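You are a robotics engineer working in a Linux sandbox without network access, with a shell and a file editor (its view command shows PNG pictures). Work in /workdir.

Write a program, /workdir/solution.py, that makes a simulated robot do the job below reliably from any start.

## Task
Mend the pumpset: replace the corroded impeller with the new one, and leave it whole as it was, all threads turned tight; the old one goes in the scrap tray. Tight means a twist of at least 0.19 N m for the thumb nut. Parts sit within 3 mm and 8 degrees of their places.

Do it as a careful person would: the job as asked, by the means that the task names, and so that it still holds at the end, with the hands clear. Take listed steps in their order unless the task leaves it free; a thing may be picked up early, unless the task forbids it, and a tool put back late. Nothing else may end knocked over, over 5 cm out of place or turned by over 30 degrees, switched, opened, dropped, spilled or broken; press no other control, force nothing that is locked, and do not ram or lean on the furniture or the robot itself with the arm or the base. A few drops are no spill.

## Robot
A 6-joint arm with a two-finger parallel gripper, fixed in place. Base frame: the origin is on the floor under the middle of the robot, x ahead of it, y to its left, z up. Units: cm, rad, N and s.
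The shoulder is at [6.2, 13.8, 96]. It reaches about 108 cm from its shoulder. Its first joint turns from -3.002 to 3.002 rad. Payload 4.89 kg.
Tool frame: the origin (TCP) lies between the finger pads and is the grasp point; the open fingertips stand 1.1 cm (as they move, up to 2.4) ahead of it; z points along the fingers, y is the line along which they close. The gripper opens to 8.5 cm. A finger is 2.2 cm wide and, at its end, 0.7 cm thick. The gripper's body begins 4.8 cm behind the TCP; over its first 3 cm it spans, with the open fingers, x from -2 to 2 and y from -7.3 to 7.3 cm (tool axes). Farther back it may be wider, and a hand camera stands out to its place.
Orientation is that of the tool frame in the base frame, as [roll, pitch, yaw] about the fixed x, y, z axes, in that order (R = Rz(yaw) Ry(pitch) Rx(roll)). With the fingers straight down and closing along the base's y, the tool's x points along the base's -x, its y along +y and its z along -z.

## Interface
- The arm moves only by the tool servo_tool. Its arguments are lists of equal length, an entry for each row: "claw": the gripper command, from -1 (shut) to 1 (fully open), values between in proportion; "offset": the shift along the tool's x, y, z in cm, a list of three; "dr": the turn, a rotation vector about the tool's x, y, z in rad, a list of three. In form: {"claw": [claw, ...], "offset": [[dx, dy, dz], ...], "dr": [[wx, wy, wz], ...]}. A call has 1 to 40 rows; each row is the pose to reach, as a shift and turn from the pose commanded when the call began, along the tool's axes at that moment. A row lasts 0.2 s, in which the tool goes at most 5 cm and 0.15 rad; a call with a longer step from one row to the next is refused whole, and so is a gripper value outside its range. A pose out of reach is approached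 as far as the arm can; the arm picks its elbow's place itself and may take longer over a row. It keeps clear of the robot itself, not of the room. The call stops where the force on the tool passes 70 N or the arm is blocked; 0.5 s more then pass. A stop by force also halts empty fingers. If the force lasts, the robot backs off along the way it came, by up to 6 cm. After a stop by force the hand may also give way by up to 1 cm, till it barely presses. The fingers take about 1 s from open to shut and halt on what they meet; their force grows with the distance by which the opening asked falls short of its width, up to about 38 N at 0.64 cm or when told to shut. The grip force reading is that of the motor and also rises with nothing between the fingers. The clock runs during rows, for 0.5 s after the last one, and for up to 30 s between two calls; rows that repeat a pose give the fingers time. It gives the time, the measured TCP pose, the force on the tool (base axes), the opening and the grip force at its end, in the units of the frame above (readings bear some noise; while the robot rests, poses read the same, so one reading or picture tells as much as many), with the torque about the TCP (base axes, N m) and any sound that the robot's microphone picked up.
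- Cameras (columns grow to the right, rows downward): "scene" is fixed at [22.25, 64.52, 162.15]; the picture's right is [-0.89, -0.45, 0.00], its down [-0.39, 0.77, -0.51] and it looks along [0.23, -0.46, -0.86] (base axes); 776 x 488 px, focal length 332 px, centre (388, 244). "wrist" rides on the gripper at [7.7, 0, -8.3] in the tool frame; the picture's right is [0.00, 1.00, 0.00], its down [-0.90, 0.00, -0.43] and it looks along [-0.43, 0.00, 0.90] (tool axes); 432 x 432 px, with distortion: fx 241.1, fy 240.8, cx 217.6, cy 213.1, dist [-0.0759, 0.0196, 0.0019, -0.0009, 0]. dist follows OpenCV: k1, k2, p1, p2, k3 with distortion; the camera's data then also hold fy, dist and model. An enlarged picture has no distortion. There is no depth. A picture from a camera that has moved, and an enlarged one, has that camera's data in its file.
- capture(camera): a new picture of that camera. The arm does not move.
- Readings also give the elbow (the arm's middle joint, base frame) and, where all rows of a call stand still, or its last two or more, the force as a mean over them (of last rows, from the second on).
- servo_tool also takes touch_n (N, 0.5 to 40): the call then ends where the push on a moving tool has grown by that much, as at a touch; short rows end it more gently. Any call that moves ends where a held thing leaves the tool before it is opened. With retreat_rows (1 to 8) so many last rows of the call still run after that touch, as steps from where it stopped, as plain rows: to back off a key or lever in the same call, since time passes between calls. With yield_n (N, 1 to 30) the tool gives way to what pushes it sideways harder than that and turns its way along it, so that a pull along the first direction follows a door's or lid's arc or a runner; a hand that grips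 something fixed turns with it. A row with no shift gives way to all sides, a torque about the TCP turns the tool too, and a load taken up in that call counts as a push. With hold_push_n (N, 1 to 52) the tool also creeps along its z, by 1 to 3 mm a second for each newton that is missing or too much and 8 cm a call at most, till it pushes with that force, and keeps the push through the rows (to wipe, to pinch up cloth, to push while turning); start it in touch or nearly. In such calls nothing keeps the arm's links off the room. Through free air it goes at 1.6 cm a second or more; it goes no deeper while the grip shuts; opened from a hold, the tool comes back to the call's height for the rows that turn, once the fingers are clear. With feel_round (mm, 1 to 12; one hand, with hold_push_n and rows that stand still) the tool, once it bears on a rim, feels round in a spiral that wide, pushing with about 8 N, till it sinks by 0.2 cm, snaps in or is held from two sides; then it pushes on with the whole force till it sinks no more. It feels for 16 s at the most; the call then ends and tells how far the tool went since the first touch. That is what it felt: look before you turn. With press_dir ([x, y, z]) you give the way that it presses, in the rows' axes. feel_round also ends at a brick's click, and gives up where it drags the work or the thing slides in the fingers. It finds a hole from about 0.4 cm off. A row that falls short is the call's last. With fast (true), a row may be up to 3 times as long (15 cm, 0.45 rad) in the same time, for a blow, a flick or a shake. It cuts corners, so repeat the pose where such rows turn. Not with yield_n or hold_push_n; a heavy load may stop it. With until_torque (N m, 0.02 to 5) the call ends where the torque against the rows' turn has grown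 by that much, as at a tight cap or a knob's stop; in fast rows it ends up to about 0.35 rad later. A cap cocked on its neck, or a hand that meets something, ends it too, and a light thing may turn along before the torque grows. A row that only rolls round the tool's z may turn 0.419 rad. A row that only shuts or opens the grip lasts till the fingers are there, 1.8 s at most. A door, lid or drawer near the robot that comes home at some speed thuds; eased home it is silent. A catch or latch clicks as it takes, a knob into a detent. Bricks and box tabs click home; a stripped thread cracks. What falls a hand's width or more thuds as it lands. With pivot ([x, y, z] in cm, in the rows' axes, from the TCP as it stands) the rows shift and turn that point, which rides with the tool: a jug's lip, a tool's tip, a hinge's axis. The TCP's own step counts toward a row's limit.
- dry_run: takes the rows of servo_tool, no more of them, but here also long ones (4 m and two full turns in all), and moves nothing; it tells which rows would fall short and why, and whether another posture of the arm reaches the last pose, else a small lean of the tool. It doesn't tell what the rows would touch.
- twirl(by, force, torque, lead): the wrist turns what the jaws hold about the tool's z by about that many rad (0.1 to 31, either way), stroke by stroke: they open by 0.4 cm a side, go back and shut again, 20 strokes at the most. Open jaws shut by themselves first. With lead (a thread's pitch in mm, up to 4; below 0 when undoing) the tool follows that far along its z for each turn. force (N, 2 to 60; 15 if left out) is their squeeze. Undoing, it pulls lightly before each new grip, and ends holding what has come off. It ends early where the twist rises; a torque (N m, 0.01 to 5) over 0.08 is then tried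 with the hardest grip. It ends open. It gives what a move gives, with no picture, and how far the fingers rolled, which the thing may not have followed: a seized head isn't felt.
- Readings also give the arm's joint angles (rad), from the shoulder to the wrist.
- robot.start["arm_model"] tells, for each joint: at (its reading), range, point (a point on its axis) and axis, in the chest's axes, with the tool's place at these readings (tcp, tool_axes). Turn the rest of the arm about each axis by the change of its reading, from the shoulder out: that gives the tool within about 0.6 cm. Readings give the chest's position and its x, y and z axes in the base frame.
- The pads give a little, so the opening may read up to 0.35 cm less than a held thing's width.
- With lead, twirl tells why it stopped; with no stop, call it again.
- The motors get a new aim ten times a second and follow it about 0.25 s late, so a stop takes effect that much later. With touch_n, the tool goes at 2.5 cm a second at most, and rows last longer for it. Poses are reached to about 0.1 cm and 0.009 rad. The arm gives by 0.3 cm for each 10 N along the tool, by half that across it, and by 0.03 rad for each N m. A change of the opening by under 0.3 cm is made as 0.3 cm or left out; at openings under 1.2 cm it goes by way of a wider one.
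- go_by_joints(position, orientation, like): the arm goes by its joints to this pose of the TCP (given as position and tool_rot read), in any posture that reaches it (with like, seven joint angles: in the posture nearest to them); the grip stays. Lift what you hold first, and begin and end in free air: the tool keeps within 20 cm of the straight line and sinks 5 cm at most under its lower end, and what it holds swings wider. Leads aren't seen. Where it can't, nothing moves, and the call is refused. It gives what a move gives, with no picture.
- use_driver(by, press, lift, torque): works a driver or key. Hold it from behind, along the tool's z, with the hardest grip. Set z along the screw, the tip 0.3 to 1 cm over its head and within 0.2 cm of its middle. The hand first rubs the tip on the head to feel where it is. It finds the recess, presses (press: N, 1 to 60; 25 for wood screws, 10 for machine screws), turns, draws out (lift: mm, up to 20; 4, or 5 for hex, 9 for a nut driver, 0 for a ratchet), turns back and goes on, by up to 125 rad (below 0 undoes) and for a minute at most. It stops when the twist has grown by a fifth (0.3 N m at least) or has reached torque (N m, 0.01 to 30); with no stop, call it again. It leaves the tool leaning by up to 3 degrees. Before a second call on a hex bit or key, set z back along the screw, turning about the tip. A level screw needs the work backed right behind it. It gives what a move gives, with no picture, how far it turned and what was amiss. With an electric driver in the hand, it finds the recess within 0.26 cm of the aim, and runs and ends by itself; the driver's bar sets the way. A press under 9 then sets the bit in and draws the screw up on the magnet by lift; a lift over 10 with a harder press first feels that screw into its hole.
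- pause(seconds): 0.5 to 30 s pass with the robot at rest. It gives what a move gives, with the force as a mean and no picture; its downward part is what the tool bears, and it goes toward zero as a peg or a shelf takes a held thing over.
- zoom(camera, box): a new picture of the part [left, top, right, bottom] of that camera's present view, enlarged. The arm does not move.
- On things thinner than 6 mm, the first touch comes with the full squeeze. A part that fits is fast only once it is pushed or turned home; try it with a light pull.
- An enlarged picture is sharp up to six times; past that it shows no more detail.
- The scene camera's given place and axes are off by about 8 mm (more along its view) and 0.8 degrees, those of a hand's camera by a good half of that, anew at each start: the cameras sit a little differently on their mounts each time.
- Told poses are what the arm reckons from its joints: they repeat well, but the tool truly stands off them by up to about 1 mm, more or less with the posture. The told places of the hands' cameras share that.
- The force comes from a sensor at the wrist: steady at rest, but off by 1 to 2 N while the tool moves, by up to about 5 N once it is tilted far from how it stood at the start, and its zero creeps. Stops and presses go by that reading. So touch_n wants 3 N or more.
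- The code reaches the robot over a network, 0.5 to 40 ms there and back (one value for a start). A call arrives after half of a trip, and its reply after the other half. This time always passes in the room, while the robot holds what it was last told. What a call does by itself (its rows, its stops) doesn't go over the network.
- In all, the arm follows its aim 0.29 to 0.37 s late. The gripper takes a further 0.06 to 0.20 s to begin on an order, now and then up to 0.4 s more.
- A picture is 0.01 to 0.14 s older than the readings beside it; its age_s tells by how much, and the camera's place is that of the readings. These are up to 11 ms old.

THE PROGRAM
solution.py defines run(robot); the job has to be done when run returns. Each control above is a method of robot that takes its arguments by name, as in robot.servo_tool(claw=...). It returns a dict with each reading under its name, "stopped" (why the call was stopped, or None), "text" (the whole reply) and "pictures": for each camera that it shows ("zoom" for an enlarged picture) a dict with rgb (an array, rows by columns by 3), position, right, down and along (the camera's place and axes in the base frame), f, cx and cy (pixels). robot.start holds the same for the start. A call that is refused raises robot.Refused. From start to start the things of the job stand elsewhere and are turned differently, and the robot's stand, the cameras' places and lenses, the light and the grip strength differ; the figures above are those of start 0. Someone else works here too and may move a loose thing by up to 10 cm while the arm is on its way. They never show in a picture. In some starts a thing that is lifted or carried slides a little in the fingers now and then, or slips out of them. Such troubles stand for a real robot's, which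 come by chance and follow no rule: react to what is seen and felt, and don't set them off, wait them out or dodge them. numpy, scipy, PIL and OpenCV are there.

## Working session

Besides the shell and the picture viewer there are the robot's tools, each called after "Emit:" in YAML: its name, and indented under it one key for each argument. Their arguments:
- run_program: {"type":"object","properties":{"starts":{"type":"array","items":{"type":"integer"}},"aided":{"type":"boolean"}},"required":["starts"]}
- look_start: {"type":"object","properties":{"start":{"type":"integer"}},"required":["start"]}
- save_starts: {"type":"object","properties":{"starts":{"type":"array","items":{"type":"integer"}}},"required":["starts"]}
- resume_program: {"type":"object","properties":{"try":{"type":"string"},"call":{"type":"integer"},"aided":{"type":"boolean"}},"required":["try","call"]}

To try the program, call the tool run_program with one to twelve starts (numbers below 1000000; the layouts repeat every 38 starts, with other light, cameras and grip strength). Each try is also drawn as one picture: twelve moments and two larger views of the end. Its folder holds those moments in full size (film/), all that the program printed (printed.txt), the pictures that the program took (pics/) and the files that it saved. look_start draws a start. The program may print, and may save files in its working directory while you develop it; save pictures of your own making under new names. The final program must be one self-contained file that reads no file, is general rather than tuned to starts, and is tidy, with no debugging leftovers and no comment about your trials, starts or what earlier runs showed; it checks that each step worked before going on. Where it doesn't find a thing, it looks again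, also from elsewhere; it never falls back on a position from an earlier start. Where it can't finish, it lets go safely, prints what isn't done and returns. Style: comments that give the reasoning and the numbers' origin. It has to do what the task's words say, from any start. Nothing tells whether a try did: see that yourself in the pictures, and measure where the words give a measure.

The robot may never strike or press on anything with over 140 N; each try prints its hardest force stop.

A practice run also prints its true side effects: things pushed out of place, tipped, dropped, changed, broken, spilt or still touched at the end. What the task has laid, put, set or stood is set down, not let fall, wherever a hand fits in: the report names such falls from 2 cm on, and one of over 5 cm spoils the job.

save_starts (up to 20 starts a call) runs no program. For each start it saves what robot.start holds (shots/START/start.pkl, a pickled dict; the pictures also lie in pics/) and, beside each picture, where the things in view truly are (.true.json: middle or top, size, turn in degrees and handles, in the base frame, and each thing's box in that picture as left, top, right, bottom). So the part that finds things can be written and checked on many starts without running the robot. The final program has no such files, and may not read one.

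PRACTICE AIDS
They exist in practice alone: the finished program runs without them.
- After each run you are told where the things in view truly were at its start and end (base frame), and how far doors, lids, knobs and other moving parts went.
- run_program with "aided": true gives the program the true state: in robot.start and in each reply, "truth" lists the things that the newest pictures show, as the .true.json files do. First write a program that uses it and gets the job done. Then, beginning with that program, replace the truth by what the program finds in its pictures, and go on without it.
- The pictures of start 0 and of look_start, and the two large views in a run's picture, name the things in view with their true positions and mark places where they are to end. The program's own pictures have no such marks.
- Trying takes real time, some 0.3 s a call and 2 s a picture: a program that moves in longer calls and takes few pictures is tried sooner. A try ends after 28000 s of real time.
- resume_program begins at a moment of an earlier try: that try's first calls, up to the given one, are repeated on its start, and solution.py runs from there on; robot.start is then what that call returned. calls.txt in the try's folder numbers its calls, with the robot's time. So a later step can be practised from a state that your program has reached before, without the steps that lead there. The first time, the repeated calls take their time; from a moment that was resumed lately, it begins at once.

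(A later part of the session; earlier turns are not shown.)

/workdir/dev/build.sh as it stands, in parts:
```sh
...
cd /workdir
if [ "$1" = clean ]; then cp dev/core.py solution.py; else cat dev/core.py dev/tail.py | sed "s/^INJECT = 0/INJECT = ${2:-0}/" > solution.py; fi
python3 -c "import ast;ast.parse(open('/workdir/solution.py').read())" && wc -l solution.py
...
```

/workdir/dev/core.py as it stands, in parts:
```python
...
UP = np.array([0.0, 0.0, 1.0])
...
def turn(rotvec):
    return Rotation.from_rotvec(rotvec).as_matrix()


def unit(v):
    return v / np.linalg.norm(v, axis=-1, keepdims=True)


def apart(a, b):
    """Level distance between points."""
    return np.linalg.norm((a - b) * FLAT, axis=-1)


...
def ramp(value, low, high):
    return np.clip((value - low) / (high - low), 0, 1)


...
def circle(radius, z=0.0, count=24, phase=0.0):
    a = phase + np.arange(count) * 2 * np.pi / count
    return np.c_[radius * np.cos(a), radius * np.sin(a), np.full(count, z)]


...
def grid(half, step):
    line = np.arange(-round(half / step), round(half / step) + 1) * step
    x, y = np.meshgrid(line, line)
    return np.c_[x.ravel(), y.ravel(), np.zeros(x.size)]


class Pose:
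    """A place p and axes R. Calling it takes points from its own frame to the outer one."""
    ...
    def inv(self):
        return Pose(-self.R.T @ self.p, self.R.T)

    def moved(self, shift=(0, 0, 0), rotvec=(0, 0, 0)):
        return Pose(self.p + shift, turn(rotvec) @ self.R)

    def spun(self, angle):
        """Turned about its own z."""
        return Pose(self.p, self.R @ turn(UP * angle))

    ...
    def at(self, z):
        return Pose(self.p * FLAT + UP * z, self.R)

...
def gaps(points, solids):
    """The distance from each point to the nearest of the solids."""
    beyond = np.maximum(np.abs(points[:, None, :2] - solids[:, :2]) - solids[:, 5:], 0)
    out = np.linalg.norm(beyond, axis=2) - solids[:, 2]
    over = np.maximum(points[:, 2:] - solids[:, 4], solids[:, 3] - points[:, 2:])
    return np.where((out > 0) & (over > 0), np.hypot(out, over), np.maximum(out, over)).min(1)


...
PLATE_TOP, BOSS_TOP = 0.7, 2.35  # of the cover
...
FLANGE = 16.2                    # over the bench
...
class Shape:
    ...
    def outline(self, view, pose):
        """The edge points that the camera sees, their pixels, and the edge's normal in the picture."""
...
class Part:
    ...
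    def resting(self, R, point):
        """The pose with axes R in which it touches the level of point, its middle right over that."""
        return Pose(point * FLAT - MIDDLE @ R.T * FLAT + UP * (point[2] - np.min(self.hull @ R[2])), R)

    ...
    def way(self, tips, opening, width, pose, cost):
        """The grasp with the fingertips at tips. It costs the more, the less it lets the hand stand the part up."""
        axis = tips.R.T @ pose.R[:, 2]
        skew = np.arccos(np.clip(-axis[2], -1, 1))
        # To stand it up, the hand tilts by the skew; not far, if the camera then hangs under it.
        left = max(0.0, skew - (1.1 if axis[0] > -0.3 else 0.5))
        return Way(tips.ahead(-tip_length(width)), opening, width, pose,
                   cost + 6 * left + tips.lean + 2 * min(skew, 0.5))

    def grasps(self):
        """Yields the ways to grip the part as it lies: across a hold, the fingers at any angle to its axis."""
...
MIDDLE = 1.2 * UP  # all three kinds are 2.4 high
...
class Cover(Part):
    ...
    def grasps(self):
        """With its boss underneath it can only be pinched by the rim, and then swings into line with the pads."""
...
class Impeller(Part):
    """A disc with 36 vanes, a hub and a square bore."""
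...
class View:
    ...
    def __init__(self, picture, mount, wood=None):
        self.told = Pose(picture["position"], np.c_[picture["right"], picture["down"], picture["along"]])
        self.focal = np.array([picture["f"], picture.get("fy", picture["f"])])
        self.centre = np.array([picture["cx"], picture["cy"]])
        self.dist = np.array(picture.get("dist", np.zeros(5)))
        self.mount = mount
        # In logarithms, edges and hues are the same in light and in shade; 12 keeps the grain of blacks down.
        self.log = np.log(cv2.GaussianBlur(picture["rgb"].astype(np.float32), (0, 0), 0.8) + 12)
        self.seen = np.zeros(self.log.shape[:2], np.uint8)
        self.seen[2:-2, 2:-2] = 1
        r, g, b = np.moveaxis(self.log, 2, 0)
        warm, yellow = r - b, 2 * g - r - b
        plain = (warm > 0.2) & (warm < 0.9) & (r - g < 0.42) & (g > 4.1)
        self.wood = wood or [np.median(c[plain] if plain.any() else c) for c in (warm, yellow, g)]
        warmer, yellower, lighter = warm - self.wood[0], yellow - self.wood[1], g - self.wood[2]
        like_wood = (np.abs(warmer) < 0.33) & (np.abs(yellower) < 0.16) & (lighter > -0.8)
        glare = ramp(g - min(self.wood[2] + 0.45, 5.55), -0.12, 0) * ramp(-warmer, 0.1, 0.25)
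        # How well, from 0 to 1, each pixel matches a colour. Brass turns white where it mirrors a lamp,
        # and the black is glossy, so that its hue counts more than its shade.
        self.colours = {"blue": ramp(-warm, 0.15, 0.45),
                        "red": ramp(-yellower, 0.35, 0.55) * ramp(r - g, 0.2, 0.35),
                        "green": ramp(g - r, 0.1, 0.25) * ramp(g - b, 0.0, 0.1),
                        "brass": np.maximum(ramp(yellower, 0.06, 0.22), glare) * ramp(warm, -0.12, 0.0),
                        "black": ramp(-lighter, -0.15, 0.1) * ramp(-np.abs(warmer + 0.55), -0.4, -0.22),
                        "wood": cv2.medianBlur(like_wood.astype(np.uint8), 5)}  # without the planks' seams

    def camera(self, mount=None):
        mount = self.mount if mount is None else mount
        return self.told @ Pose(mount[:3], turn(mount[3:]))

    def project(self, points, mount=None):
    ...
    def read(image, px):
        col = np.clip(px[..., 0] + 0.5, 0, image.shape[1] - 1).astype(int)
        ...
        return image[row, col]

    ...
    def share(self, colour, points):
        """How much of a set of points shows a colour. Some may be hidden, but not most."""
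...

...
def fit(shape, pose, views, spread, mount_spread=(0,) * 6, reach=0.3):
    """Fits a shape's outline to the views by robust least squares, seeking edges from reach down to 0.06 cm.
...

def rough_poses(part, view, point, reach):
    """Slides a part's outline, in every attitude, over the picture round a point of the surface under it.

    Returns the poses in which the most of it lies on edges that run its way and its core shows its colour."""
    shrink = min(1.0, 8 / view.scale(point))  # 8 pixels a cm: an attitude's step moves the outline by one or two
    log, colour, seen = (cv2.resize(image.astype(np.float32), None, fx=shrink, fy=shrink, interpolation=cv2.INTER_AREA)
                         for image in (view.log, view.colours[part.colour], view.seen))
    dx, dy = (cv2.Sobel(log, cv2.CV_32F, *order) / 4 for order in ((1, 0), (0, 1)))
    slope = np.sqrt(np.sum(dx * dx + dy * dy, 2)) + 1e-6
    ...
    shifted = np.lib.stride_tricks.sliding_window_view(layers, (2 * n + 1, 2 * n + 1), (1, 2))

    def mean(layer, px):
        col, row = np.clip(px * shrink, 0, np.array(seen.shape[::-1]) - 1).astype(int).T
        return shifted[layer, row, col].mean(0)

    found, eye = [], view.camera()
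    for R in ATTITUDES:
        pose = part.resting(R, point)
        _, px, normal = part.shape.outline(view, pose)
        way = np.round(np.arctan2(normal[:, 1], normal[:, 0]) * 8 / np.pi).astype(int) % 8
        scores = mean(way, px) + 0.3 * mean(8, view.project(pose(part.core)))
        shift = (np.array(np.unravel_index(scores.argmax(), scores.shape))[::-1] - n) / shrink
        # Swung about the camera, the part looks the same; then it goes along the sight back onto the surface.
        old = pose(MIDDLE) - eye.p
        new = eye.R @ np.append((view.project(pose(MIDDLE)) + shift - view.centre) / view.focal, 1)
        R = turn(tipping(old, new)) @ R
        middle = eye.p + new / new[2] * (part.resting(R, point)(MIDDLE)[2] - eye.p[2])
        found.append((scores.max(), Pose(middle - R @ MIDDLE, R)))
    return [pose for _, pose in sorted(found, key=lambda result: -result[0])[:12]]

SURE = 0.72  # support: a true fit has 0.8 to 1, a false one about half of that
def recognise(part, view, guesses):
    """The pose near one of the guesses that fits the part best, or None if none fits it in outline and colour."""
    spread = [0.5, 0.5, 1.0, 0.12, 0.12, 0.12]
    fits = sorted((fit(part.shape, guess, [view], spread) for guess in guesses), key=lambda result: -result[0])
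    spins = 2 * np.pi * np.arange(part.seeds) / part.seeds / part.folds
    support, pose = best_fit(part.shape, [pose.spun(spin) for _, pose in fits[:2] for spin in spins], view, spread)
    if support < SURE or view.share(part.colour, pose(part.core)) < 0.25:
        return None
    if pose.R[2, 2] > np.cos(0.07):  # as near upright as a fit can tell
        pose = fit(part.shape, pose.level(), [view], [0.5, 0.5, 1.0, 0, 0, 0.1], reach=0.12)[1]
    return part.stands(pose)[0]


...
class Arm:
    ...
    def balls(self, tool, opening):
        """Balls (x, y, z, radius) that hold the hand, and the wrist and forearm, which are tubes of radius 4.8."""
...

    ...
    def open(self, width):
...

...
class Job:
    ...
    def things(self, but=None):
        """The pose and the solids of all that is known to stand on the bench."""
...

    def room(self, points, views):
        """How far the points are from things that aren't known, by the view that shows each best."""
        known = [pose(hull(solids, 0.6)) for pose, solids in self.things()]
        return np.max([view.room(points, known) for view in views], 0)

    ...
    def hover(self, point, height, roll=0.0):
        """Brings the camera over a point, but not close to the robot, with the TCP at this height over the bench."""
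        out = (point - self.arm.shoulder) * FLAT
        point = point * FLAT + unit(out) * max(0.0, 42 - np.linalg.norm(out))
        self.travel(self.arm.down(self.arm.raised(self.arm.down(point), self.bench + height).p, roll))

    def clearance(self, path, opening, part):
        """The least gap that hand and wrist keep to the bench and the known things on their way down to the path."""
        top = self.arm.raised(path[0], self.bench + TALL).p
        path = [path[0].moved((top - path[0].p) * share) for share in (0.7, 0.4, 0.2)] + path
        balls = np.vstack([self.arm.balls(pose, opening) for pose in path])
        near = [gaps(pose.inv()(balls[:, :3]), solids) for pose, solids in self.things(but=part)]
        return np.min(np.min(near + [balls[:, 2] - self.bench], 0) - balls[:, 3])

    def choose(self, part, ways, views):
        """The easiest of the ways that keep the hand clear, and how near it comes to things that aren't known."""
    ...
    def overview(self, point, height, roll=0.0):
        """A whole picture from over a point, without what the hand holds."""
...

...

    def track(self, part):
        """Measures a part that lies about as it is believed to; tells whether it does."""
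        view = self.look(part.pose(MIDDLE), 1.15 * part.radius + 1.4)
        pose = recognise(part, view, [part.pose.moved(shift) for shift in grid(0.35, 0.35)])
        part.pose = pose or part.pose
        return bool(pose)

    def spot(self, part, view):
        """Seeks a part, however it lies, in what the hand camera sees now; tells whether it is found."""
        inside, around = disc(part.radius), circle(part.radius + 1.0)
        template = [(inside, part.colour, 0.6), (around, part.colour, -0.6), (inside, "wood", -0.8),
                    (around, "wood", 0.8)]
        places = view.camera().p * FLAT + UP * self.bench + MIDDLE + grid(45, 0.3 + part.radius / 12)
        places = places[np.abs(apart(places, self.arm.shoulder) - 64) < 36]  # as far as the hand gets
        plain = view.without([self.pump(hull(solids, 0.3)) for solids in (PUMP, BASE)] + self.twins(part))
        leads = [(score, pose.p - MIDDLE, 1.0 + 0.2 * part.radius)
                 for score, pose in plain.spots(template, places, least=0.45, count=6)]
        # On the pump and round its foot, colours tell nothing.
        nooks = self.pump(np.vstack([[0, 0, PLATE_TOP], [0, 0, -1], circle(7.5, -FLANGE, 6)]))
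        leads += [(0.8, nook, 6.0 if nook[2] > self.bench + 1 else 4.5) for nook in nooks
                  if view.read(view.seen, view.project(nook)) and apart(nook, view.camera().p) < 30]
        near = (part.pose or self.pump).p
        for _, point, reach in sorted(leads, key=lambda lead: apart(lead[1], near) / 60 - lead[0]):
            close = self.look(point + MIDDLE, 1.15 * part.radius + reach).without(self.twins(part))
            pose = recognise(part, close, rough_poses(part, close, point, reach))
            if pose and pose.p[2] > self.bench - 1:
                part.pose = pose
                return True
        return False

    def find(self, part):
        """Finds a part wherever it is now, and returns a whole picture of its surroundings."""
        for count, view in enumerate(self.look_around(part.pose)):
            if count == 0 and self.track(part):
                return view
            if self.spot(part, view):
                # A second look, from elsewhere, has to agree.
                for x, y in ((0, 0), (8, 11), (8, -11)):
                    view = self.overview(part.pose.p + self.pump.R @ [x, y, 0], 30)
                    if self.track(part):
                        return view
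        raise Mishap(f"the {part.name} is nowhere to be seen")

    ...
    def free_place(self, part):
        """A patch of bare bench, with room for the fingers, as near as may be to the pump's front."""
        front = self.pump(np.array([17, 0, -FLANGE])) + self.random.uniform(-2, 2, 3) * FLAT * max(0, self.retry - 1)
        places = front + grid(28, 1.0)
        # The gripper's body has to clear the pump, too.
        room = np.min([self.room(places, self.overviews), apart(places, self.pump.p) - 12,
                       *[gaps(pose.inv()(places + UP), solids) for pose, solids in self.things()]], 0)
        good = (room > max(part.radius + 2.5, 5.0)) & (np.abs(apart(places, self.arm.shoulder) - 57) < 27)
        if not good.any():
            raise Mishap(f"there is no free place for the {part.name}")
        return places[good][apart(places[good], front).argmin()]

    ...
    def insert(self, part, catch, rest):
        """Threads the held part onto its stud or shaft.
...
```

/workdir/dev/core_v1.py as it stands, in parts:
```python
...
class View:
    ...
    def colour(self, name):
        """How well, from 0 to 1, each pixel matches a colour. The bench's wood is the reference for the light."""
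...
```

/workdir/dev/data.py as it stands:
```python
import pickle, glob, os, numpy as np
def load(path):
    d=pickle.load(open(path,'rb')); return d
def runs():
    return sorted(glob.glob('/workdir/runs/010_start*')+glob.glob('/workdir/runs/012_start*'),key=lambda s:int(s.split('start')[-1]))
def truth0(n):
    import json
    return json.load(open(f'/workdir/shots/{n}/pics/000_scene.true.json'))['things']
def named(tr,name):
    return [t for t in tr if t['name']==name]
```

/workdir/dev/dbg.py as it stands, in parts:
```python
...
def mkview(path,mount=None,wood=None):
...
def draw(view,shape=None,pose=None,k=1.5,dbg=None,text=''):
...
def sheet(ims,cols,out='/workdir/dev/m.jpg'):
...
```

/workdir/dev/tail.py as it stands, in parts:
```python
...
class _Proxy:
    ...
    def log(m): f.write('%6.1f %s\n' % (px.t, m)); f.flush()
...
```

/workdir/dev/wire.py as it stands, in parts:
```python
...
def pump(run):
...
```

```bash
cd /workdir; cat > dev/L.sh <<'E'
#!/bin/sh
# L.sh run pattern before after : log without servo lines
grep -v '^ *[0-9.]*    #' runs/$1/log.txt | grep -v ' > ' | grep -v '   fit ' | sed 's/| est //; s/ true c/ T/; s/ err.*//' | grep -m${5:-1} -B$3 -A$4 -E "$2" | cut -c1-190
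E
sh dev/L.sh 017_start1 'no room' 7 0; echo; sh dev/L.sh 017_start6 'no room' 7 0; echo; sh dev/L.sh 017_start15 'no room' 7 0; echo;  sh dev/L.sh 017_start6 'take Mishap..the new impeller is no' 5 0 3; echo; sh dev/L.sh 017_start9 'take Mishap..the thumb nut is no' 5 0 3
```

```text
1046.7 < inspect True P(40.94 19.23 74.36 y14.8 l30.3) T[41.5, 18.9, 75.4] y-118.0 t32
1050.9 < set_down  P(40.94 19.23 74.36 y14.8 l30.3) T[42.7, 17.6, 75.2] y-147.0 t90
1050.9 < park  P(40.94 19.23 74.36 y14.8 l30.3) T[42.7, 17.6, 75.2] y-147.0 t90
1060.2 < track False P(40.94 19.23 74.36 y14.8 l30.3) T[42.7, 17.6, 75.2] y-147.0 t90
1060.2 < spot True P(42.14 18.54 75.03 y32.4 l89.6) T[42.7, 17.6, 75.2] y-147.0 t90
1062.1 < track True P(42.10 18.55 74.97 y32.5 l89.6) T[42.7, 17.6, 75.2] y-147.0 t90
1062.1 < find view P(42.10 18.55 74.97 y32.5 l89.6) T[42.7, 17.6, 75.2] y-147.0 t90
1062.1 ! choose Mishap('the hand has no room or reach for the thumb nut')

 888.5    TRUTH [('new impeller', [66.2, 59.0, 90.4], 0), ('pump cover', [66.1, 59.1, 91.4], 0), ('thumb nut', [61.6, 51.5, 75.2], 90), ('thumb nut', [50.0, 51.0, 75.2], 0), ('thumb nut', [5
 888.5 < back_off 
 888.5 < height inf P(60.41 53.27 94.09 y-106.9 l0.4) T[61.6, 51.5, 75.2] y41.0 t90
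 893.6 < track False P(60.41 53.27 94.09 y-106.9 l0.4) T[61.6, 51.5, 75.2] y41.0 t90
 893.6 < spot True P(62.24 50.53 74.88 y-139.4 l-87.3) T[61.6, 51.5, 75.2] y41.0 t90
 895.5 < track True P(62.17 50.55 75.07 y-139.0 l89.8) T[61.6, 51.5, 75.2] y41.0 t90
 895.5 < find view P(62.17 50.55 75.07 y-139.0 l89.8) T[61.6, 51.5, 75.2] y41.0 t90
 895.5 ! choose Mishap('the hand has no room or reach for the thumb nut')

 919.4 < spot False P(52.10 64.84 94.99 y74.8 l0.1) T[52.2, 59.3, 92.1] y178.0 t0
 924.9 < spot False P(52.10 64.84 94.99 y74.8 l0.1) T[52.2, 59.3, 92.1] y178.0 t0
 931.3 < spot True P(54.55 59.59 75.70 y129.5 l-90.0) T[52.2, 59.3, 92.1] y178.0 t0
 935.9 < track False P(54.55 59.59 75.70 y129.5 l-90.0) T[52.2, 59.3, 92.1] y178.0 t0
 937.9 < track False P(54.55 59.59 75.70 y129.5 l-90.0) T[52.2, 59.3, 92.1] y178.0 t0
 940.5 < track True P(54.10 59.38 76.04 y134.0 l-72.0) T[52.2, 59.3, 92.1] y178.0 t0
 940.5 < find view P(54.10 59.38 76.04 y134.0 l-72.0) T[52.2, 59.3, 92.1] y178.0 t0
 940.5 ! choose Mishap('the hand has no room or reach for the thumb nut')

 621.8 < spot True P(73.04 57.63 93.49 y41.6 l63.1) T[74.1, 53.0, 75.5] y64.0 t6
 624.6 < track True P(73.40 57.29 93.50 y41.8 l62.6) T[74.1, 53.0, 75.5] y64.0 t6
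 624.6 < find view P(73.40 57.29 93.50 y41.8 l62.6) T[74.1, 53.0, 75.5] y64.0 t6
 624.6 < choose [Way(P(73.46 57.68 94.32 y51.8 l-13.3) w5.9 c1.48 roll 2.85 skew 62) 0.000] P(73.40 57.29 93.50 y41.8 l62.6) T[74.1, 53.0, 75.5] y64.0 t6
 638.2 < track False P(73.40 57.29 93.50 y41.8 l62.6) T[74.1, 53.0, 75.5] y64.0 t6
 638.2 ! take Mishap('the new impeller is no longer where it was')
--
 638.2 < back_off 
 649.3 < track True P(73.40 57.28 93.49 y41.8 l62.6) T[74.1, 53.0, 75.5] y64.0 t6
 649.3 < find view P(73.40 57.28 93.49 y41.8 l62.6) T[74.1, 53.0, 75.5] y64.0 t6
 649.3 < choose [Way(P(73.46 57.68 94.31 y51.8 l-13.3) w5.9 c1.48 roll 2.85 skew 62) 0.000] P(73.40 57.28 93.49 y41.8 l62.6) T[74.1, 53.0, 75.5] y64.0 t6
 663.0 < track False P(73.40 57.28 93.49 y41.8 l62.6) T[74.1, 53.0, 75.5] y64.0 t6
 663.0 ! take Mishap('the new impeller is no longer where it was')
--
 663.0 < back_off 
 674.1 < track True P(73.28 57.79 93.50 y33.4 l61.9) T[74.1, 53.0, 75.5] y64.0 t6
 674.1 < find view P(73.28 57.79 93.50 y33.4 l61.9) T[74.1, 53.0, 75.5] y64.0 t6
 674.1 < choose [Way(P(73.41 58.01 94.33 y58.8 l-8.6) w5.9 c2.18 roll 2.67 skew 70) 0.000] P(73.28 57.79 93.50 y33.4 l61.9) T[74.1, 53.0, 75.5] y64.0 t6
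 683.3 < track False P(73.28 57.79 93.50 y33.4 l61.9) T[74.1, 53.0, 75.5] y64.0 t6
 683.3 ! take Mishap('the new impeller is no longer where it was')

 872.1 < spot True P(49.86 27.95 76.33 y17.9 l-0.9) T[50.0, 27.9, 75.2] y-68.0 t180
 877.8 < track True P(49.87 27.98 76.64 y18.2 l-0.5) T[50.0, 27.9, 75.2] y-68.0 t180
 877.8 < find view P(49.87 27.98 76.64 y18.2 l-0.5) T[50.0, 27.9, 75.2] y-68.0 t180
 877.8 < choose [Way(P(49.14 28.18 76.93 y164.7 l-43.0) w2.5 c9.21 roll 0.67 skew 137) 0.015] P(49.87 27.98 76.64 y18.2 l-0.5) T[50.0, 27.9, 75.2] y-68.0 t180
 887.4 < track False P(49.87 27.98 76.64 y18.2 l-0.5) T[50.0, 27.9, 75.2] y-68.0 t180
 887.4 ! take Mishap('the thumb nut is no longer where it was')
--
 891.9 < height inf P(49.87 27.98 76.64 y18.2 l-0.5) T[50.0, 27.9, 75.2] y-68.0 t180
 900.9 < track True P(49.82 27.96 76.89 y18.2 l-0.9) T[50.0, 27.9, 75.2] y-68.0 t180
 900.9 < find view P(49.82 27.96 76.89 y18.2 l-0.9) T[50.0, 27.9, 75.2] y-68.0 t180
 900.9 < choose [Way(P(49.09 28.09 77.18 y170.1 l-43.0) w2.5 c9.24 roll 0.55 skew 138) 0.396] P(49.82 27.96 76.89 y18.2 l-0.9) T[50.0, 27.9, 75.2] y-68.0 t180
 910.6 < track False P(49.82 27.96 76.89 y18.2 l-0.9) T[50.0, 27.9, 75.2] y-68.0 t180
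 910.6 ! take Mishap('the thumb nut is no longer where it was')
--
 915.1 < height inf P(49.82 27.96 76.89 y18.2 l-0.9) T[50.0, 27.9, 75.2] y-68.0 t180
 923.9 < track True P(49.86 27.97 76.64 y18.5 l-0.5) T[50.0, 27.9, 75.2] y-68.0 t180
 923.9 < find view P(49.86 27.97 76.64 y18.5 l-0.5) T[50.0, 27.9, 75.2] y-68.0 t180
 923.9 < choose [Way(P(49.14 28.17 76.93 y164.8 l-43.0) w2.5 c9.22 roll 0.67 skew 137) 0.000] P(49.86 27.97 76.64 y18.5 l-0.5) T[50.0, 27.9, 75.2] y-68.0 t180
 933.3 < track False P(49.86 27.97 76.64 y18.5 l-0.5) T[50.0, 27.9, 75.2] y-68.0 t180
 933.3 ! take Mishap('the thumb nut is no longer where it was')
```

```bash
cd /workdir; grep -B3 -E 'track False' runs/017_start9/log.txt | grep -E 'zoom|fit' | tail -8 | cut -c1-120; grep -B3 -E 'spot True P\(73.04|spot True .*est P\(73.04' runs/017_start6/log.txt | cut -c1-120;  grep -B3 -E 'spot True .*est P\(54.55' runs/017_start15/log.txt | cut -c1-120; grep -E 'INJECT|TRUTH' runs/017_start15/log.txt | tail -7 | cut -c1-400; sh dev/L.sh 017_start1 'no room' 22 0 | head -16
```

```text
 887.4    #479 zoom [180, 158, 252, 230]
 887.4      fit [0.986 P(49.84 27.96 76.41 y18.5 l-0.5)]
 910.6    #491 zoom [180, 159, 252, 231]
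 910.6      fit [1.000 P(49.86 27.96 76.41 y18.2 l-0.2)]
 933.3    #503 zoom [180, 159, 252, 231]
 933.3      fit [1.000 P(49.86 27.96 76.40 y18.7 l-0.4)]
1001.4    #534 zoom [186, 112, 258, 184]
1001.4      fit [0.434 P(55.35 39.13 75.89 y-106.9 l-86.1)]
 621.8      fit [0.670 P(73.38 51.93 76.83 y153.6 l88.6)]
 621.8    #311 zoom [137, 75, 349, 287]
 621.8      fit [1.000 P(73.04 57.63 93.49 y41.6 l63.1)]
 621.8 < spot True | est P(73.04 57.63 93.49 y41.6 l63.1) true c[74.1, 53.0, 75.5] y64.0 t6 err [-0.5, 5.55, 18.53]
 931.3      fit [0.677 P(55.87 65.32 75.34 y-78.1 l-83.1)]
 931.3    #472 zoom [132, 198, 204, 270]
 931.3      fit [0.774 P(54.55 59.59 75.70 y-49.5 l-90.0)]
 931.3 < spot True | est P(54.55 59.59 75.70 y129.5 l-90.0) true c[52.2, 59.3, 92.1] y178.0 t0 err [1.42, -0.47, -16.4]
 909.6    TRUTH [('new impeller', [55.5, 62.6, 90.4], 0), ('pump cover', [55.5, 62.7, 91.4], 0), ('thumb nut', [52.2, 59.3, 92.1], 0), ('thumb nut', [60.0, 61.4, 92.1], 0), ('thumb nut', [38.3, 76.8, 75.5], 67), ('corroded impeller', [36.5, 81.2, 75.6], 0), ('scrap tray', None, None), ('scrap tray', [36.8, 82.0, 75.2], 0), ('leaflet', [88.1, 67.7, 87.3], 0)]
 940.5    TRUTH [('new impeller', [55.5, 62.6, 90.4], 0), ('pump cover', [55.5, 62.7, 91.4], 0), ('thumb nut', [52.2, 59.3, 92.1], 0), ('thumb nut', [60.0, 61.4, 92.1], 0), ('thumb nut', [38.3, 76.8, 75.5], 67), ('corroded impeller', [36.5, 81.2, 75.6], 0), ('scrap tray', None, None), ('scrap tray', [36.8, 82.0, 75.2], 0)]
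1029.2    TRUTH [('new impeller', [55.5, 62.6, 90.4], 0), ('pump cover', [55.5, 62.7, 91.4], 0), ('thumb nut', [52.2, 59.3, 92.1], 0), ('thumb nut', [60.0, 61.4, 92.1], 0), ('thumb nut', [38.3, 76.8, 75.5], 67), ('scrap tray', None, None)]
1128.0    TRUTH [('new impeller', [55.5, 62.6, 90.4], 0), ('pump cover', [55.5, 62.7, 91.4], 0), ('thumb nut', [52.2, 59.3, 92.1], 0), ('thumb nut', [60.0, 61.4, 92.1], 0), ('thumb nut', [38.3, 76.8, 75.5], 67), ('scrap tray', None, None)]
1212.0    TRUTH [('new impeller', [55.5, 62.6, 90.4], 0), ('pump cover', [55.5, 62.7, 91.4], 0), ('thumb nut', [52.2, 59.3, 92.1], 0), ('thumb nut', [60.0, 61.4, 92.1], 0), ('thumb nut', [38.3, 76.8, 75.5], 67), ('scrap tray', None, None)]
1244.6    TRUTH [('new impeller', [55.5, 62.6, 90.4], 0), ('pump cover', [55.5, 62.7, 91.4], 0), ('thumb nut', [52.2, 59.3, 92.1], 0), ('thumb nut', [60.0, 61.4, 92.1], 0), ('thumb nut', [38.3, 76.8, 75.5], 67), ('corroded impeller', [36.5, 81.2, 75.6], 0), ('scrap tray', None, None), ('scrap tray', [36.8, 82.0, 75.2], 0)]
1324.2    TRUTH [('new impeller', [55.5, 62.6, 90.4], 0), ('pump cover', [55.5, 62.7, 91.4], 0), ('thumb nut', [52.2, 59.3, 92.1], 0), ('thumb nut', [60.0, 61.4, 92.1], 0), ('thumb nut', [38.3, 76.8, 75.5], 67), ('scrap tray', None, None)]
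1004.9 < back_off 
1004.9 < height inf P(50.82 22.49 94.97 y28.2 l0.1) T[53.8, 20.0, 92.1] y78.0 t0
1009.7 < track False P(50.82 22.49 94.97 y28.2 l0.1) T[53.8, 20.0, 92.1] y78.0 t0
1009.7 < spot True P(48.01 18.57 74.59 y61.8 l67.1) T[49.0, 18.4, 75.1] y-96.0 t67
1011.9 < track True P(48.02 18.58 74.56 y61.8 l67.0) T[49.0, 18.4, 75.1] y-96.0 t67
1011.9 < find view P(48.02 18.58 74.56 y61.8 l67.0) T[49.0, 18.4, 75.1] y-96.0 t67
1011.9 < choose [Way(P(49.42 17.91 77.08 y168.7 l-16.2) w2.5 c5.59 roll 0.20 skew 75) 0.000] P(48.02 18.58 74.56 y61.8 l67.0) T[49.0, 18.4, 75.1] y-96.0 t67
1020.3 < track True P(47.99 18.64 74.58 y60.4 l64.6) T[49.0, 18.4, 75.1] y-96.0 t67
1025.5 < reach_in  P(47.99 18.64 74.58 y60.4 l64.6) T[49.0, 18.4, 75.1] y-96.0 t67
1033.1 < lift  P(47.17 17.80 78.69 y60.4 l64.6) T[48.3, 17.6, 79.2] y-96.0 t67
1033.1 < take  P(47.17 17.80 78.69 y60.4 l64.6) T[48.3, 17.6, 79.2] y-96.0 t67
1033.1 < inspect True P(47.16 17.88 78.72 y61.2 l65.2) T[48.3, 17.6, 79.2] y-96.0 t67
1033.1 < take  P(47.16 17.88 78.72 y61.2 l65.2) T[48.3, 17.6, 79.2] y-96.0 t67
1033.1 < free_place [41.42, 18.95, 74.02] P(47.16 17.88 78.72 y61.2 l65.2) T[48.3, 17.6, 79.2] y-96.0 t67
1033.1 < choose [Way(P(40.76 19.42 77.33 y145.2 l-43.0) w2.5 c3.13 roll 1.05 skew 73) 0.000] P(47.16 17.88 78.72 y61.2 l65.2) T[48.3, 17.6, 79.2] y-96.0 t67
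1046.7 < inspect True P(40.94 19.23 74.36 y14.8 l30.3) T[41.5, 18.9, 75.4] y-118.0 t32
```

```bash
cd /workdir; cat > /tmp/a.py <<'E'
import sys; sys.path.insert(0,'dev')
from dbg import *
fs='017_start9/v479 017_start6/v311 017_start15/v472'.split()
import glob
wh=[f for f in sorted(glob.glob('runs/017_start15/v*.pkl'))[-330:] if 'dist' in load(f)[0] and np.any(load(f)[0]['dist'])]
print(len(wh))
vs=[mkview('runs/'+f+'.pkl') for f in fs]+[mkview(f) for f in wh[8:13]]
sheet([draw(v,k=0.9) for v in vs],4)
E
python3 /tmp/a.py
```

```text
54
```

View /workdir/dev/m.jpg

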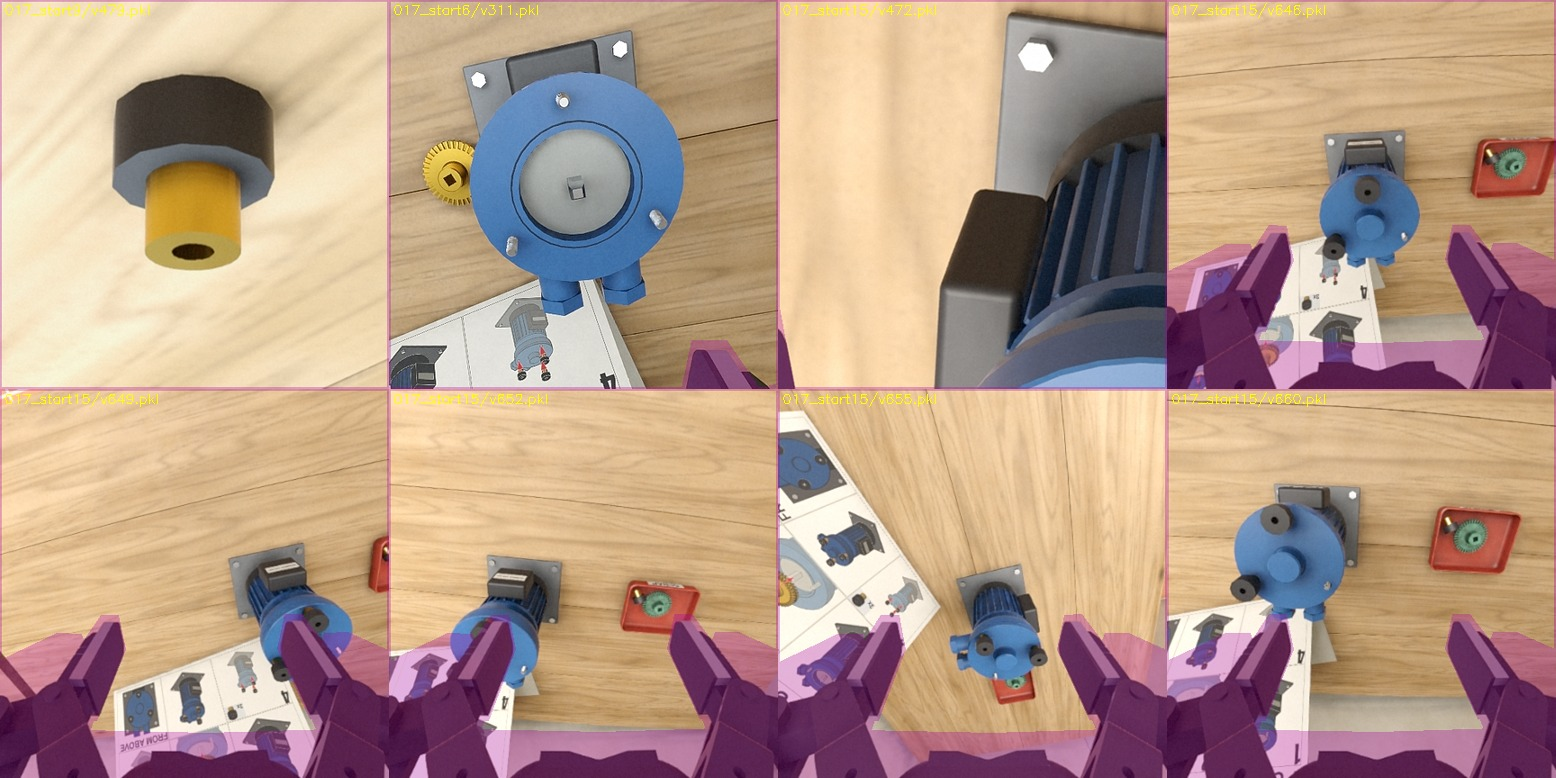

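```bash
cd /workdir; cat > /tmp/a.py <<'E'
import sys; sys.path.insert(0,'dev')
from dbg import *
import core
v=mkview('runs/017_start6/v311.pkl',wood=[.6,.12,4.9]); part=Impeller('n','brass'); ims=[]
for z in (90.9,89.2):
    g=rough_poses(part,v,np.array([66.15,59.05,z]),6.0)
    spread=[0.5,0.5,1.0,0.12,0.12,0.12]
    fits=sorted((fit(part.shape,q,[v],spread) for q in g),key=lambda r:-r[0])
    s,p=fits[0]; pts,px,nm=part.shape.outline(v,p); print(s,p.p,len(px),v.read(v.seen,px).sum(),v.share('brass',p(part.core)))
    ims.append(draw(v,part.shape,p,1.3))
sheet(ims,2)
E
python3 /tmp/a.py
```

```text
0.6324284608165424 [65.171 58.082 93.541] 120 120 0.0
0.5317717246711254 [65.648 58.606 91.73 ] 120 120 0.0
```

View /workdir/dev/m.jpg

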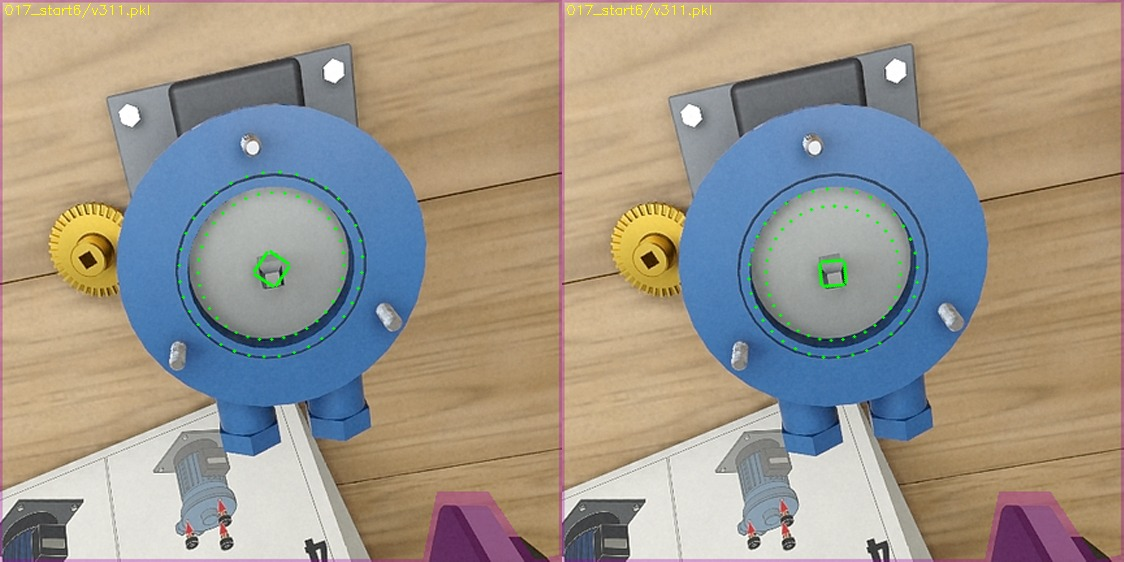

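```bash
cd /workdir; python3 - <<'E'
s=open('dev/core.py').read()
def rep(a,b):
    global s
    assert s.count(a)==1,(a,s.count(a))
    s=s.replace(a,b)
rep('''        glare = ramp(g - min(self.wood[2] + 0.45, 5.55), -0.12, 0) * ramp(-warmer, 0.1, 0.25)
        # How well, from 0 to 1, each pixel matches a colour. Brass turns white where it mirrors a lamp,
        # and the black is glossy, so that its hue counts more than its shade.
''','''        # Brass turns white where it mirrors a lamp. The black is glossy too: grey there, and brown by the bench.
        glare = ramp(g - min(self.wood[2] + 0.45, 5.55), -0.12, 0) * ramp(-warmer, 0.1, 0.25)
        grey = ramp(-lighter, -0.15, 0.1) * ramp(-np.abs(warmer + 0.55), -0.4, -0.22)
        dark = ramp(self.wood[2] - self.log.max(2), 0.5, 0.75) * ramp(warm, -0.3, -0.1)
        # How well, from 0 to 1, each pixel matches a colour.
''')
rep('''"black": ramp(-lighter, -0.15, 0.1) * ramp(-np.abs(warmer + 0.55), -0.4, -0.22),''','''"black": np.maximum(grey, dark),''')
rep('''        pose = part.resting(R, point)
        _, px, normal = part.shape.outline(view, pose)
''','''        pose = part.resting(R, point)
        if edge_on(part, view, pose):
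            continue
        _, px, normal = part.shape.outline(view, pose)
''')
rep('''def rough_poses(part, view, point, reach):''','''def edge_on(part, view, pose):
    """A flat part seen from its side is a line, and would fit any straight edge."""
    return part.radius > 2 and abs(pose.R[:, 2] @ unit(view.camera().p - pose.p)) < 0.25


def rough_poses(part, view, point, reach):''')
rep("if support < SURE or view.share(part.colour, pose(part.core)) < 0.25:","if support < SURE or view.share(part.colour, pose(part.core)) < 0.25 or edge_on(part, view, pose):")
rep("skew - (1.1 if axis[0] > -0.3 else 0.5))","skew - (1.1 if axis[0] > -0.3 else 0.65))")
rep('''        pose = recognise(part, view, [part.pose.moved(shift) for shift in grid(0.35, 0.35)])
        part.pose = pose or part.pose
        return bool(pose)
''','''        return self.believe(part, view, [part.pose.moved(shift) for shift in grid(0.35, 0.35)])
''')
rep('''    def track(self, part):''','''    def believe(self, part, view, guesses):
        """Takes a part to lie as it is recognised, unless that is inside something else; tells whether it does."""
        pose = recognise(part, view, guesses)
        if not pose or self.gaps(pose(MIDDLE[None]), part)[0] < -0.4:
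            return False
        # A single picture tells distance least well, so what seems sunk into the bench comes up along the sight.
        sight = view.camera().p - pose.p
        part.pose = pose.moved(sight / sight[2] * max(0.0, self.bench - pose(part.hull)[:, 2].min()))
        return True

    def track(self, part):''')
rep('''            pose = recognise(part, close, rough_poses(part, close, point, reach))
            if pose and pose.p[2] > self.bench - 1:
                part.pose = pose
                return True
''','''            if self.believe(part, close, rough_poses(part, close, point, reach)):
                return True
''')
rep('''        # On the pump and round its foot, colours tell nothing.
        nooks = self.pump(np.vstack([[0, 0, PLATE_TOP], [0, 0, -1], circle(7.5, -FLANGE, 6)]))
        leads += [(0.8, nook, 6.0 if nook[2] > self.bench + 1 else 4.5) for nook in nooks
                  if view.read(view.seen, view.project(nook)) and apart(nook, view.camera().p) < 30]
''','''        # On the pump, round its foot and in the tray, colours tell little.
        nooks = [(self.pump(UP * z), 6.0) for z in (PLATE_TOP, -1)] + [(self.tray.p, 6.0)] * bool(self.tray)
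''' .replace("[(self.tray.p, 6.0)] * bool(self.tray)","([(self.tray.p, 6.0)] if self.tray else [])") + '''        nooks += [(point, 4.5) for point in self.pump(circle(7.5, -FLANGE, 6))]
        leads += [(0.8, point, reach) for point, reach in nooks
                  if view.read(view.seen, view.project(point)) and apart(point, view.camera().p) < 35]
''')
rep('''            if count == 0 and self.track(part):
                return view
            if self.spot(part, view):
                # A second look, from elsewhere, has to agree.
                for x, y in ((0, 0), (8, 11), (8, -11)):
                    view = self.overview(part.pose.p + self.pump.R @ [x, y, 0], 30)
                    if self.track(part):
                        return view
''','''            as_believed = count == 0 and self.track(part)
            if as_believed and not self.retry:
                return view
            if as_believed or self.spot(part, view):
                # A second look, from elsewhere, has to agree; the pump mustn't hide it from all of them.
                first, side = self.arm.aim.p, np.copysign(12, self.pump.inv()(part.pose.p)[1])
                for point in part.pose.p + np.array([(0, 0, 0), (0, side, 0), (12, 0, 0), (0, -side, 0)]) @ self.pump.R.T:
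                    if apart(point, first) > 6:
                        view = self.overview(point, 30)
                        if self.track(part):
                            return view
''')
rep('''                for point in part.pose.p + np.array([(0, 0, 0), (0, side, 0), (12, 0, 0), (0, -side, 0)]) @ self.pump.R.T:
''','''                shifts = np.array([(0, 0, 0), (0, side, 0), (12, 0, 0), (0, -side, 0)])
                for point in Pose(part.pose.p, self.pump.R)(shifts):
''')
rep('''        """Brings the camera over a point, but not close to the robot, with the TCP at this height over the bench."""
''','''        """Brings the camera over a point, but not up to the wall or the robot; the TCP is height over the bench."""
        if self.pump:
            point = point + self.pump.R[:, 0] * max(0.0, -9 - self.pump.inv()(point)[0])
''')
rep('''    def room(self, points, views):
        """How far the points are from things''','''    def gaps(self, points, but=None):
        """How far the points are from the bench and the known things."""
        return np.min([gaps(pose.inv()(points), solids) for pose, solids in self.things(but)]
                      + [points[:, 2] - self.bench], 0)

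    def room(self, points, views):
        """How far the points are from things''')
rep('''        near = [gaps(pose.inv()(balls[:, :3]), solids) for pose, solids in self.things(but=part)]
        return np.min(np.min(near + [balls[:, 2] - self.bench], 0) - balls[:, 3])
''','''        return np.min(self.gaps(balls[:, :3], part) - balls[:, 3])
''')
rep("front + grid(28, 1.0)","front + grid(28, 1.0)")
open('dev/core.py','w').write(s)
E
cat > dev/t_feas.py <<'E'
import sys; sys.path.insert(0,'dev')
from dbg import *
import pickle, json, time
class R:
    def __init__(s,n): s.start=pickle.load(open(f'shots/{n}/start.pkl','rb'))
class V:
    def room(s,p,k): return np.full(p.shape[:-1],20.)
def mk(n):
    j=Job(R(n)); t=json.load(open(f'shots/{n}/pics/000_scene.true.json'))['things']
    c=[x for x in t if x['name']=='pump cover'][0]
    j.pump=Pose([*c['centre'][:2],90.2]).spun(np.radians(c['yaw']-90)); j.bench=74.0
    j.tray=Pose(j.pump(np.array([-.5,-27,0]))).at(74.4).spun(np.radians(c['yaw'])); j.overviews=[V()]
    return j
if __name__=='__main__':
    rng=np.random.default_rng(1)
    kind,tilts={'n':('nut',(0,67,90,180)),'i':('imp',(0,139,180)),'c':('cov',(0,158,180))}[sys.argv[1]]
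    for n in (1,6,19):
        j=mk(n); part={'nut':j.nuts[0],'imp':j.new,'cov':j.cover}[kind]
        for tilt in tilts:
            out=[]
            for r in (7,8.5,10,12,15,22):
                ok=tot=0; left=[]
                for k in range(8):
                    a=rng.uniform(-np.pi,np.pi); q=np.array([r*np.cos(a),r*np.sin(a),-FLANGE])
                    if np.abs(q[:2]).max()<7+part.radius*.5: q[2]+=.6
                    part.pose=part.resting(turn(UP*rng.uniform(0,6.3))@turn([0,np.radians(tilt),0]),j.pump(q))
                    if j.gaps(part.pose(part.hull),part).min()<-.1: continue
                    tot+=1
                    try: w,_=j.choose(part,part.grasps(),[V()]); ok+=1
                    except Mishap: left.append(int(np.degrees(a)))
                out.append('r%g %d/%d%s'%(r,ok,tot,left if left and len(left)<4 else ''))
            print(n,tilt,' '.join(out),flush=True)
E
time (python3 dev/t_feas.py n > /tmp/o1 & (python3 dev/t_feas.py i; python3 dev/t_feas.py c) > /tmp/o2; wait); cat /tmp/o1 /tmp/o2
```

```text
1 0 r7 8/8 r8.5 7/7 r10 8/8 r12 8/8 r15 8/8 r22 7/8[-85]
1 67 r7 0/6 r8.5 6/7[59] r10 6/8[34, -152] r12 8/8 r15 8/8 r22 7/8[-104]
1 90 r7 0/6 r8.5 3/7 r10 6/8[-110, 157] r12 8/8 r15 8/8 r22 8/8
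1 180 r7 4/6[-156, -156] r8.5 5/6[-156] r10 8/8 r12 8/8 r15 8/8 r22 7/8[-106]
6 0 r7 8/8 r8.5 4/6[160, 170] r10 7/8[177] r12 8/8 r15 8/8 r22 6/8[-84, 167]
6 67 r7 1/8 r8.5 3/7 r10 7/8[139] r12 6/8[167, -164] r15 8/8 r22 5/8[-153, -147, 154]
6 90 r7 1/7 r8.5 2/8 r10 3/8 r12 8/8 r15 7/8[172] r22 4/8
6 180 r7 4/5[120] r8.5 5/6[164] r10 6/8[-167, -163] r12 8/8 r15 8/8 r22 5/8[-82, -154, 170]
19 0 r7 4/8 r8.5 4/7[160, -157, 169] r10 7/8[-176] r12 7/8[-178] r15 7/8[-164] r22 7/8[-84]
19 67 r7 2/8 r8.5 4/8 r10 5/8[-176, 174, 151] r12 8/8 r15 6/8[176, 179] r22 4/8
19 90 r7 1/8 r8.5 2/7 r10 5/8[-138, 157, 131] r12 6/8[179, -174] r15 8/8 r22 5/8[173, 149, 118]
19 180 r7 5/6[-163] r8.5 6/6 r10 8/8 r12 8/8 r15 8/8 r22 6/8[-104, -106]
1 0 r7 0/0 r8.5 8/8 r10 6/6 r12 8/8 r15 8/8 r22 8/8
1 139 r7 2/2 r8.5 4/6[59, 31] r10 8/8 r12 8/8 r15 8/8 r22 8/8
1 180 r7 0/0 r8.5 7/7 r10 8/8 r12 8/8 r15 8/8 r22 8/8
6 0 r7 0/0 r8.5 2/3[167] r10 7/8[174] r12 8/8 r15 8/8 r22 7/8[-106]
6 139 r7 2/2 r8.5 2/7 r10 6/7[177] r12 7/8[-142] r15 7/8[-179] r22 5/8[167, 139, 145]
6 180 r7 0/0 r8.5 5/7[134, -149] r10 8/8 r12 7/8[167] r15 8/8 r22 6/8[-153, -147]
19 0 r7 0/0 r8.5 4/4 r10 7/8[-178] r12 8/8 r15 8/8 r22 8/8
19 139 r7 1/1 r8.5 4/8 r10 5/7[-167, -163] r12 7/8[-151] r15 8/8 r22 5/8[-82, -154, 170]
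19 180 r7 0/0 r8.5 4/7[160, -157, 169] r10 5/8[-176, 156, 169] r12 6/8[-141, -178] r15 7/8[-164] r22 8/8
1 0 r7 0/0 r8.5 0/0 r10 0/0 r12 7/7 r15 8/8 r22 8/8
1 158 r7 0/0 r8.5 0/0 r10 0/0 r12 8/8 r15 8/8 r22 8/8
1 180 r7 0/0 r8.5 0/0 r10 0/0 r12 8/8 r15 8/8 r22 8/8
6 0 r7 0/0 r8.5 0/0 r10 0/0 r12 7/7 r15 8/8 r22 8/8
6 158 r7 0/0 r8.5 0/0 r10 0/0 r12 7/8[133] r15 6/8[128, -179] r22 7/8[145]
6 180 r7 0/0 r8.5 0/0 r10 0/0 r12 8/8 r15 8/8 r22 8/8
19 0 r7 0/0 r8.5 0/0 r10 0/0 r12 8/8 r15 8/8 r22 8/8
19 158 r7 0/0 r8.5 0/0 r10 0/0 r12 8/8 r15 8/8 r22 7/8[153]
19 180 r7 0/0 r8.5 0/0 r10 0/0 r12 8/8 r15 8/8 r22 8/8
real	1m46.357s
user	3m8.641s
sys	0m0.352s
```

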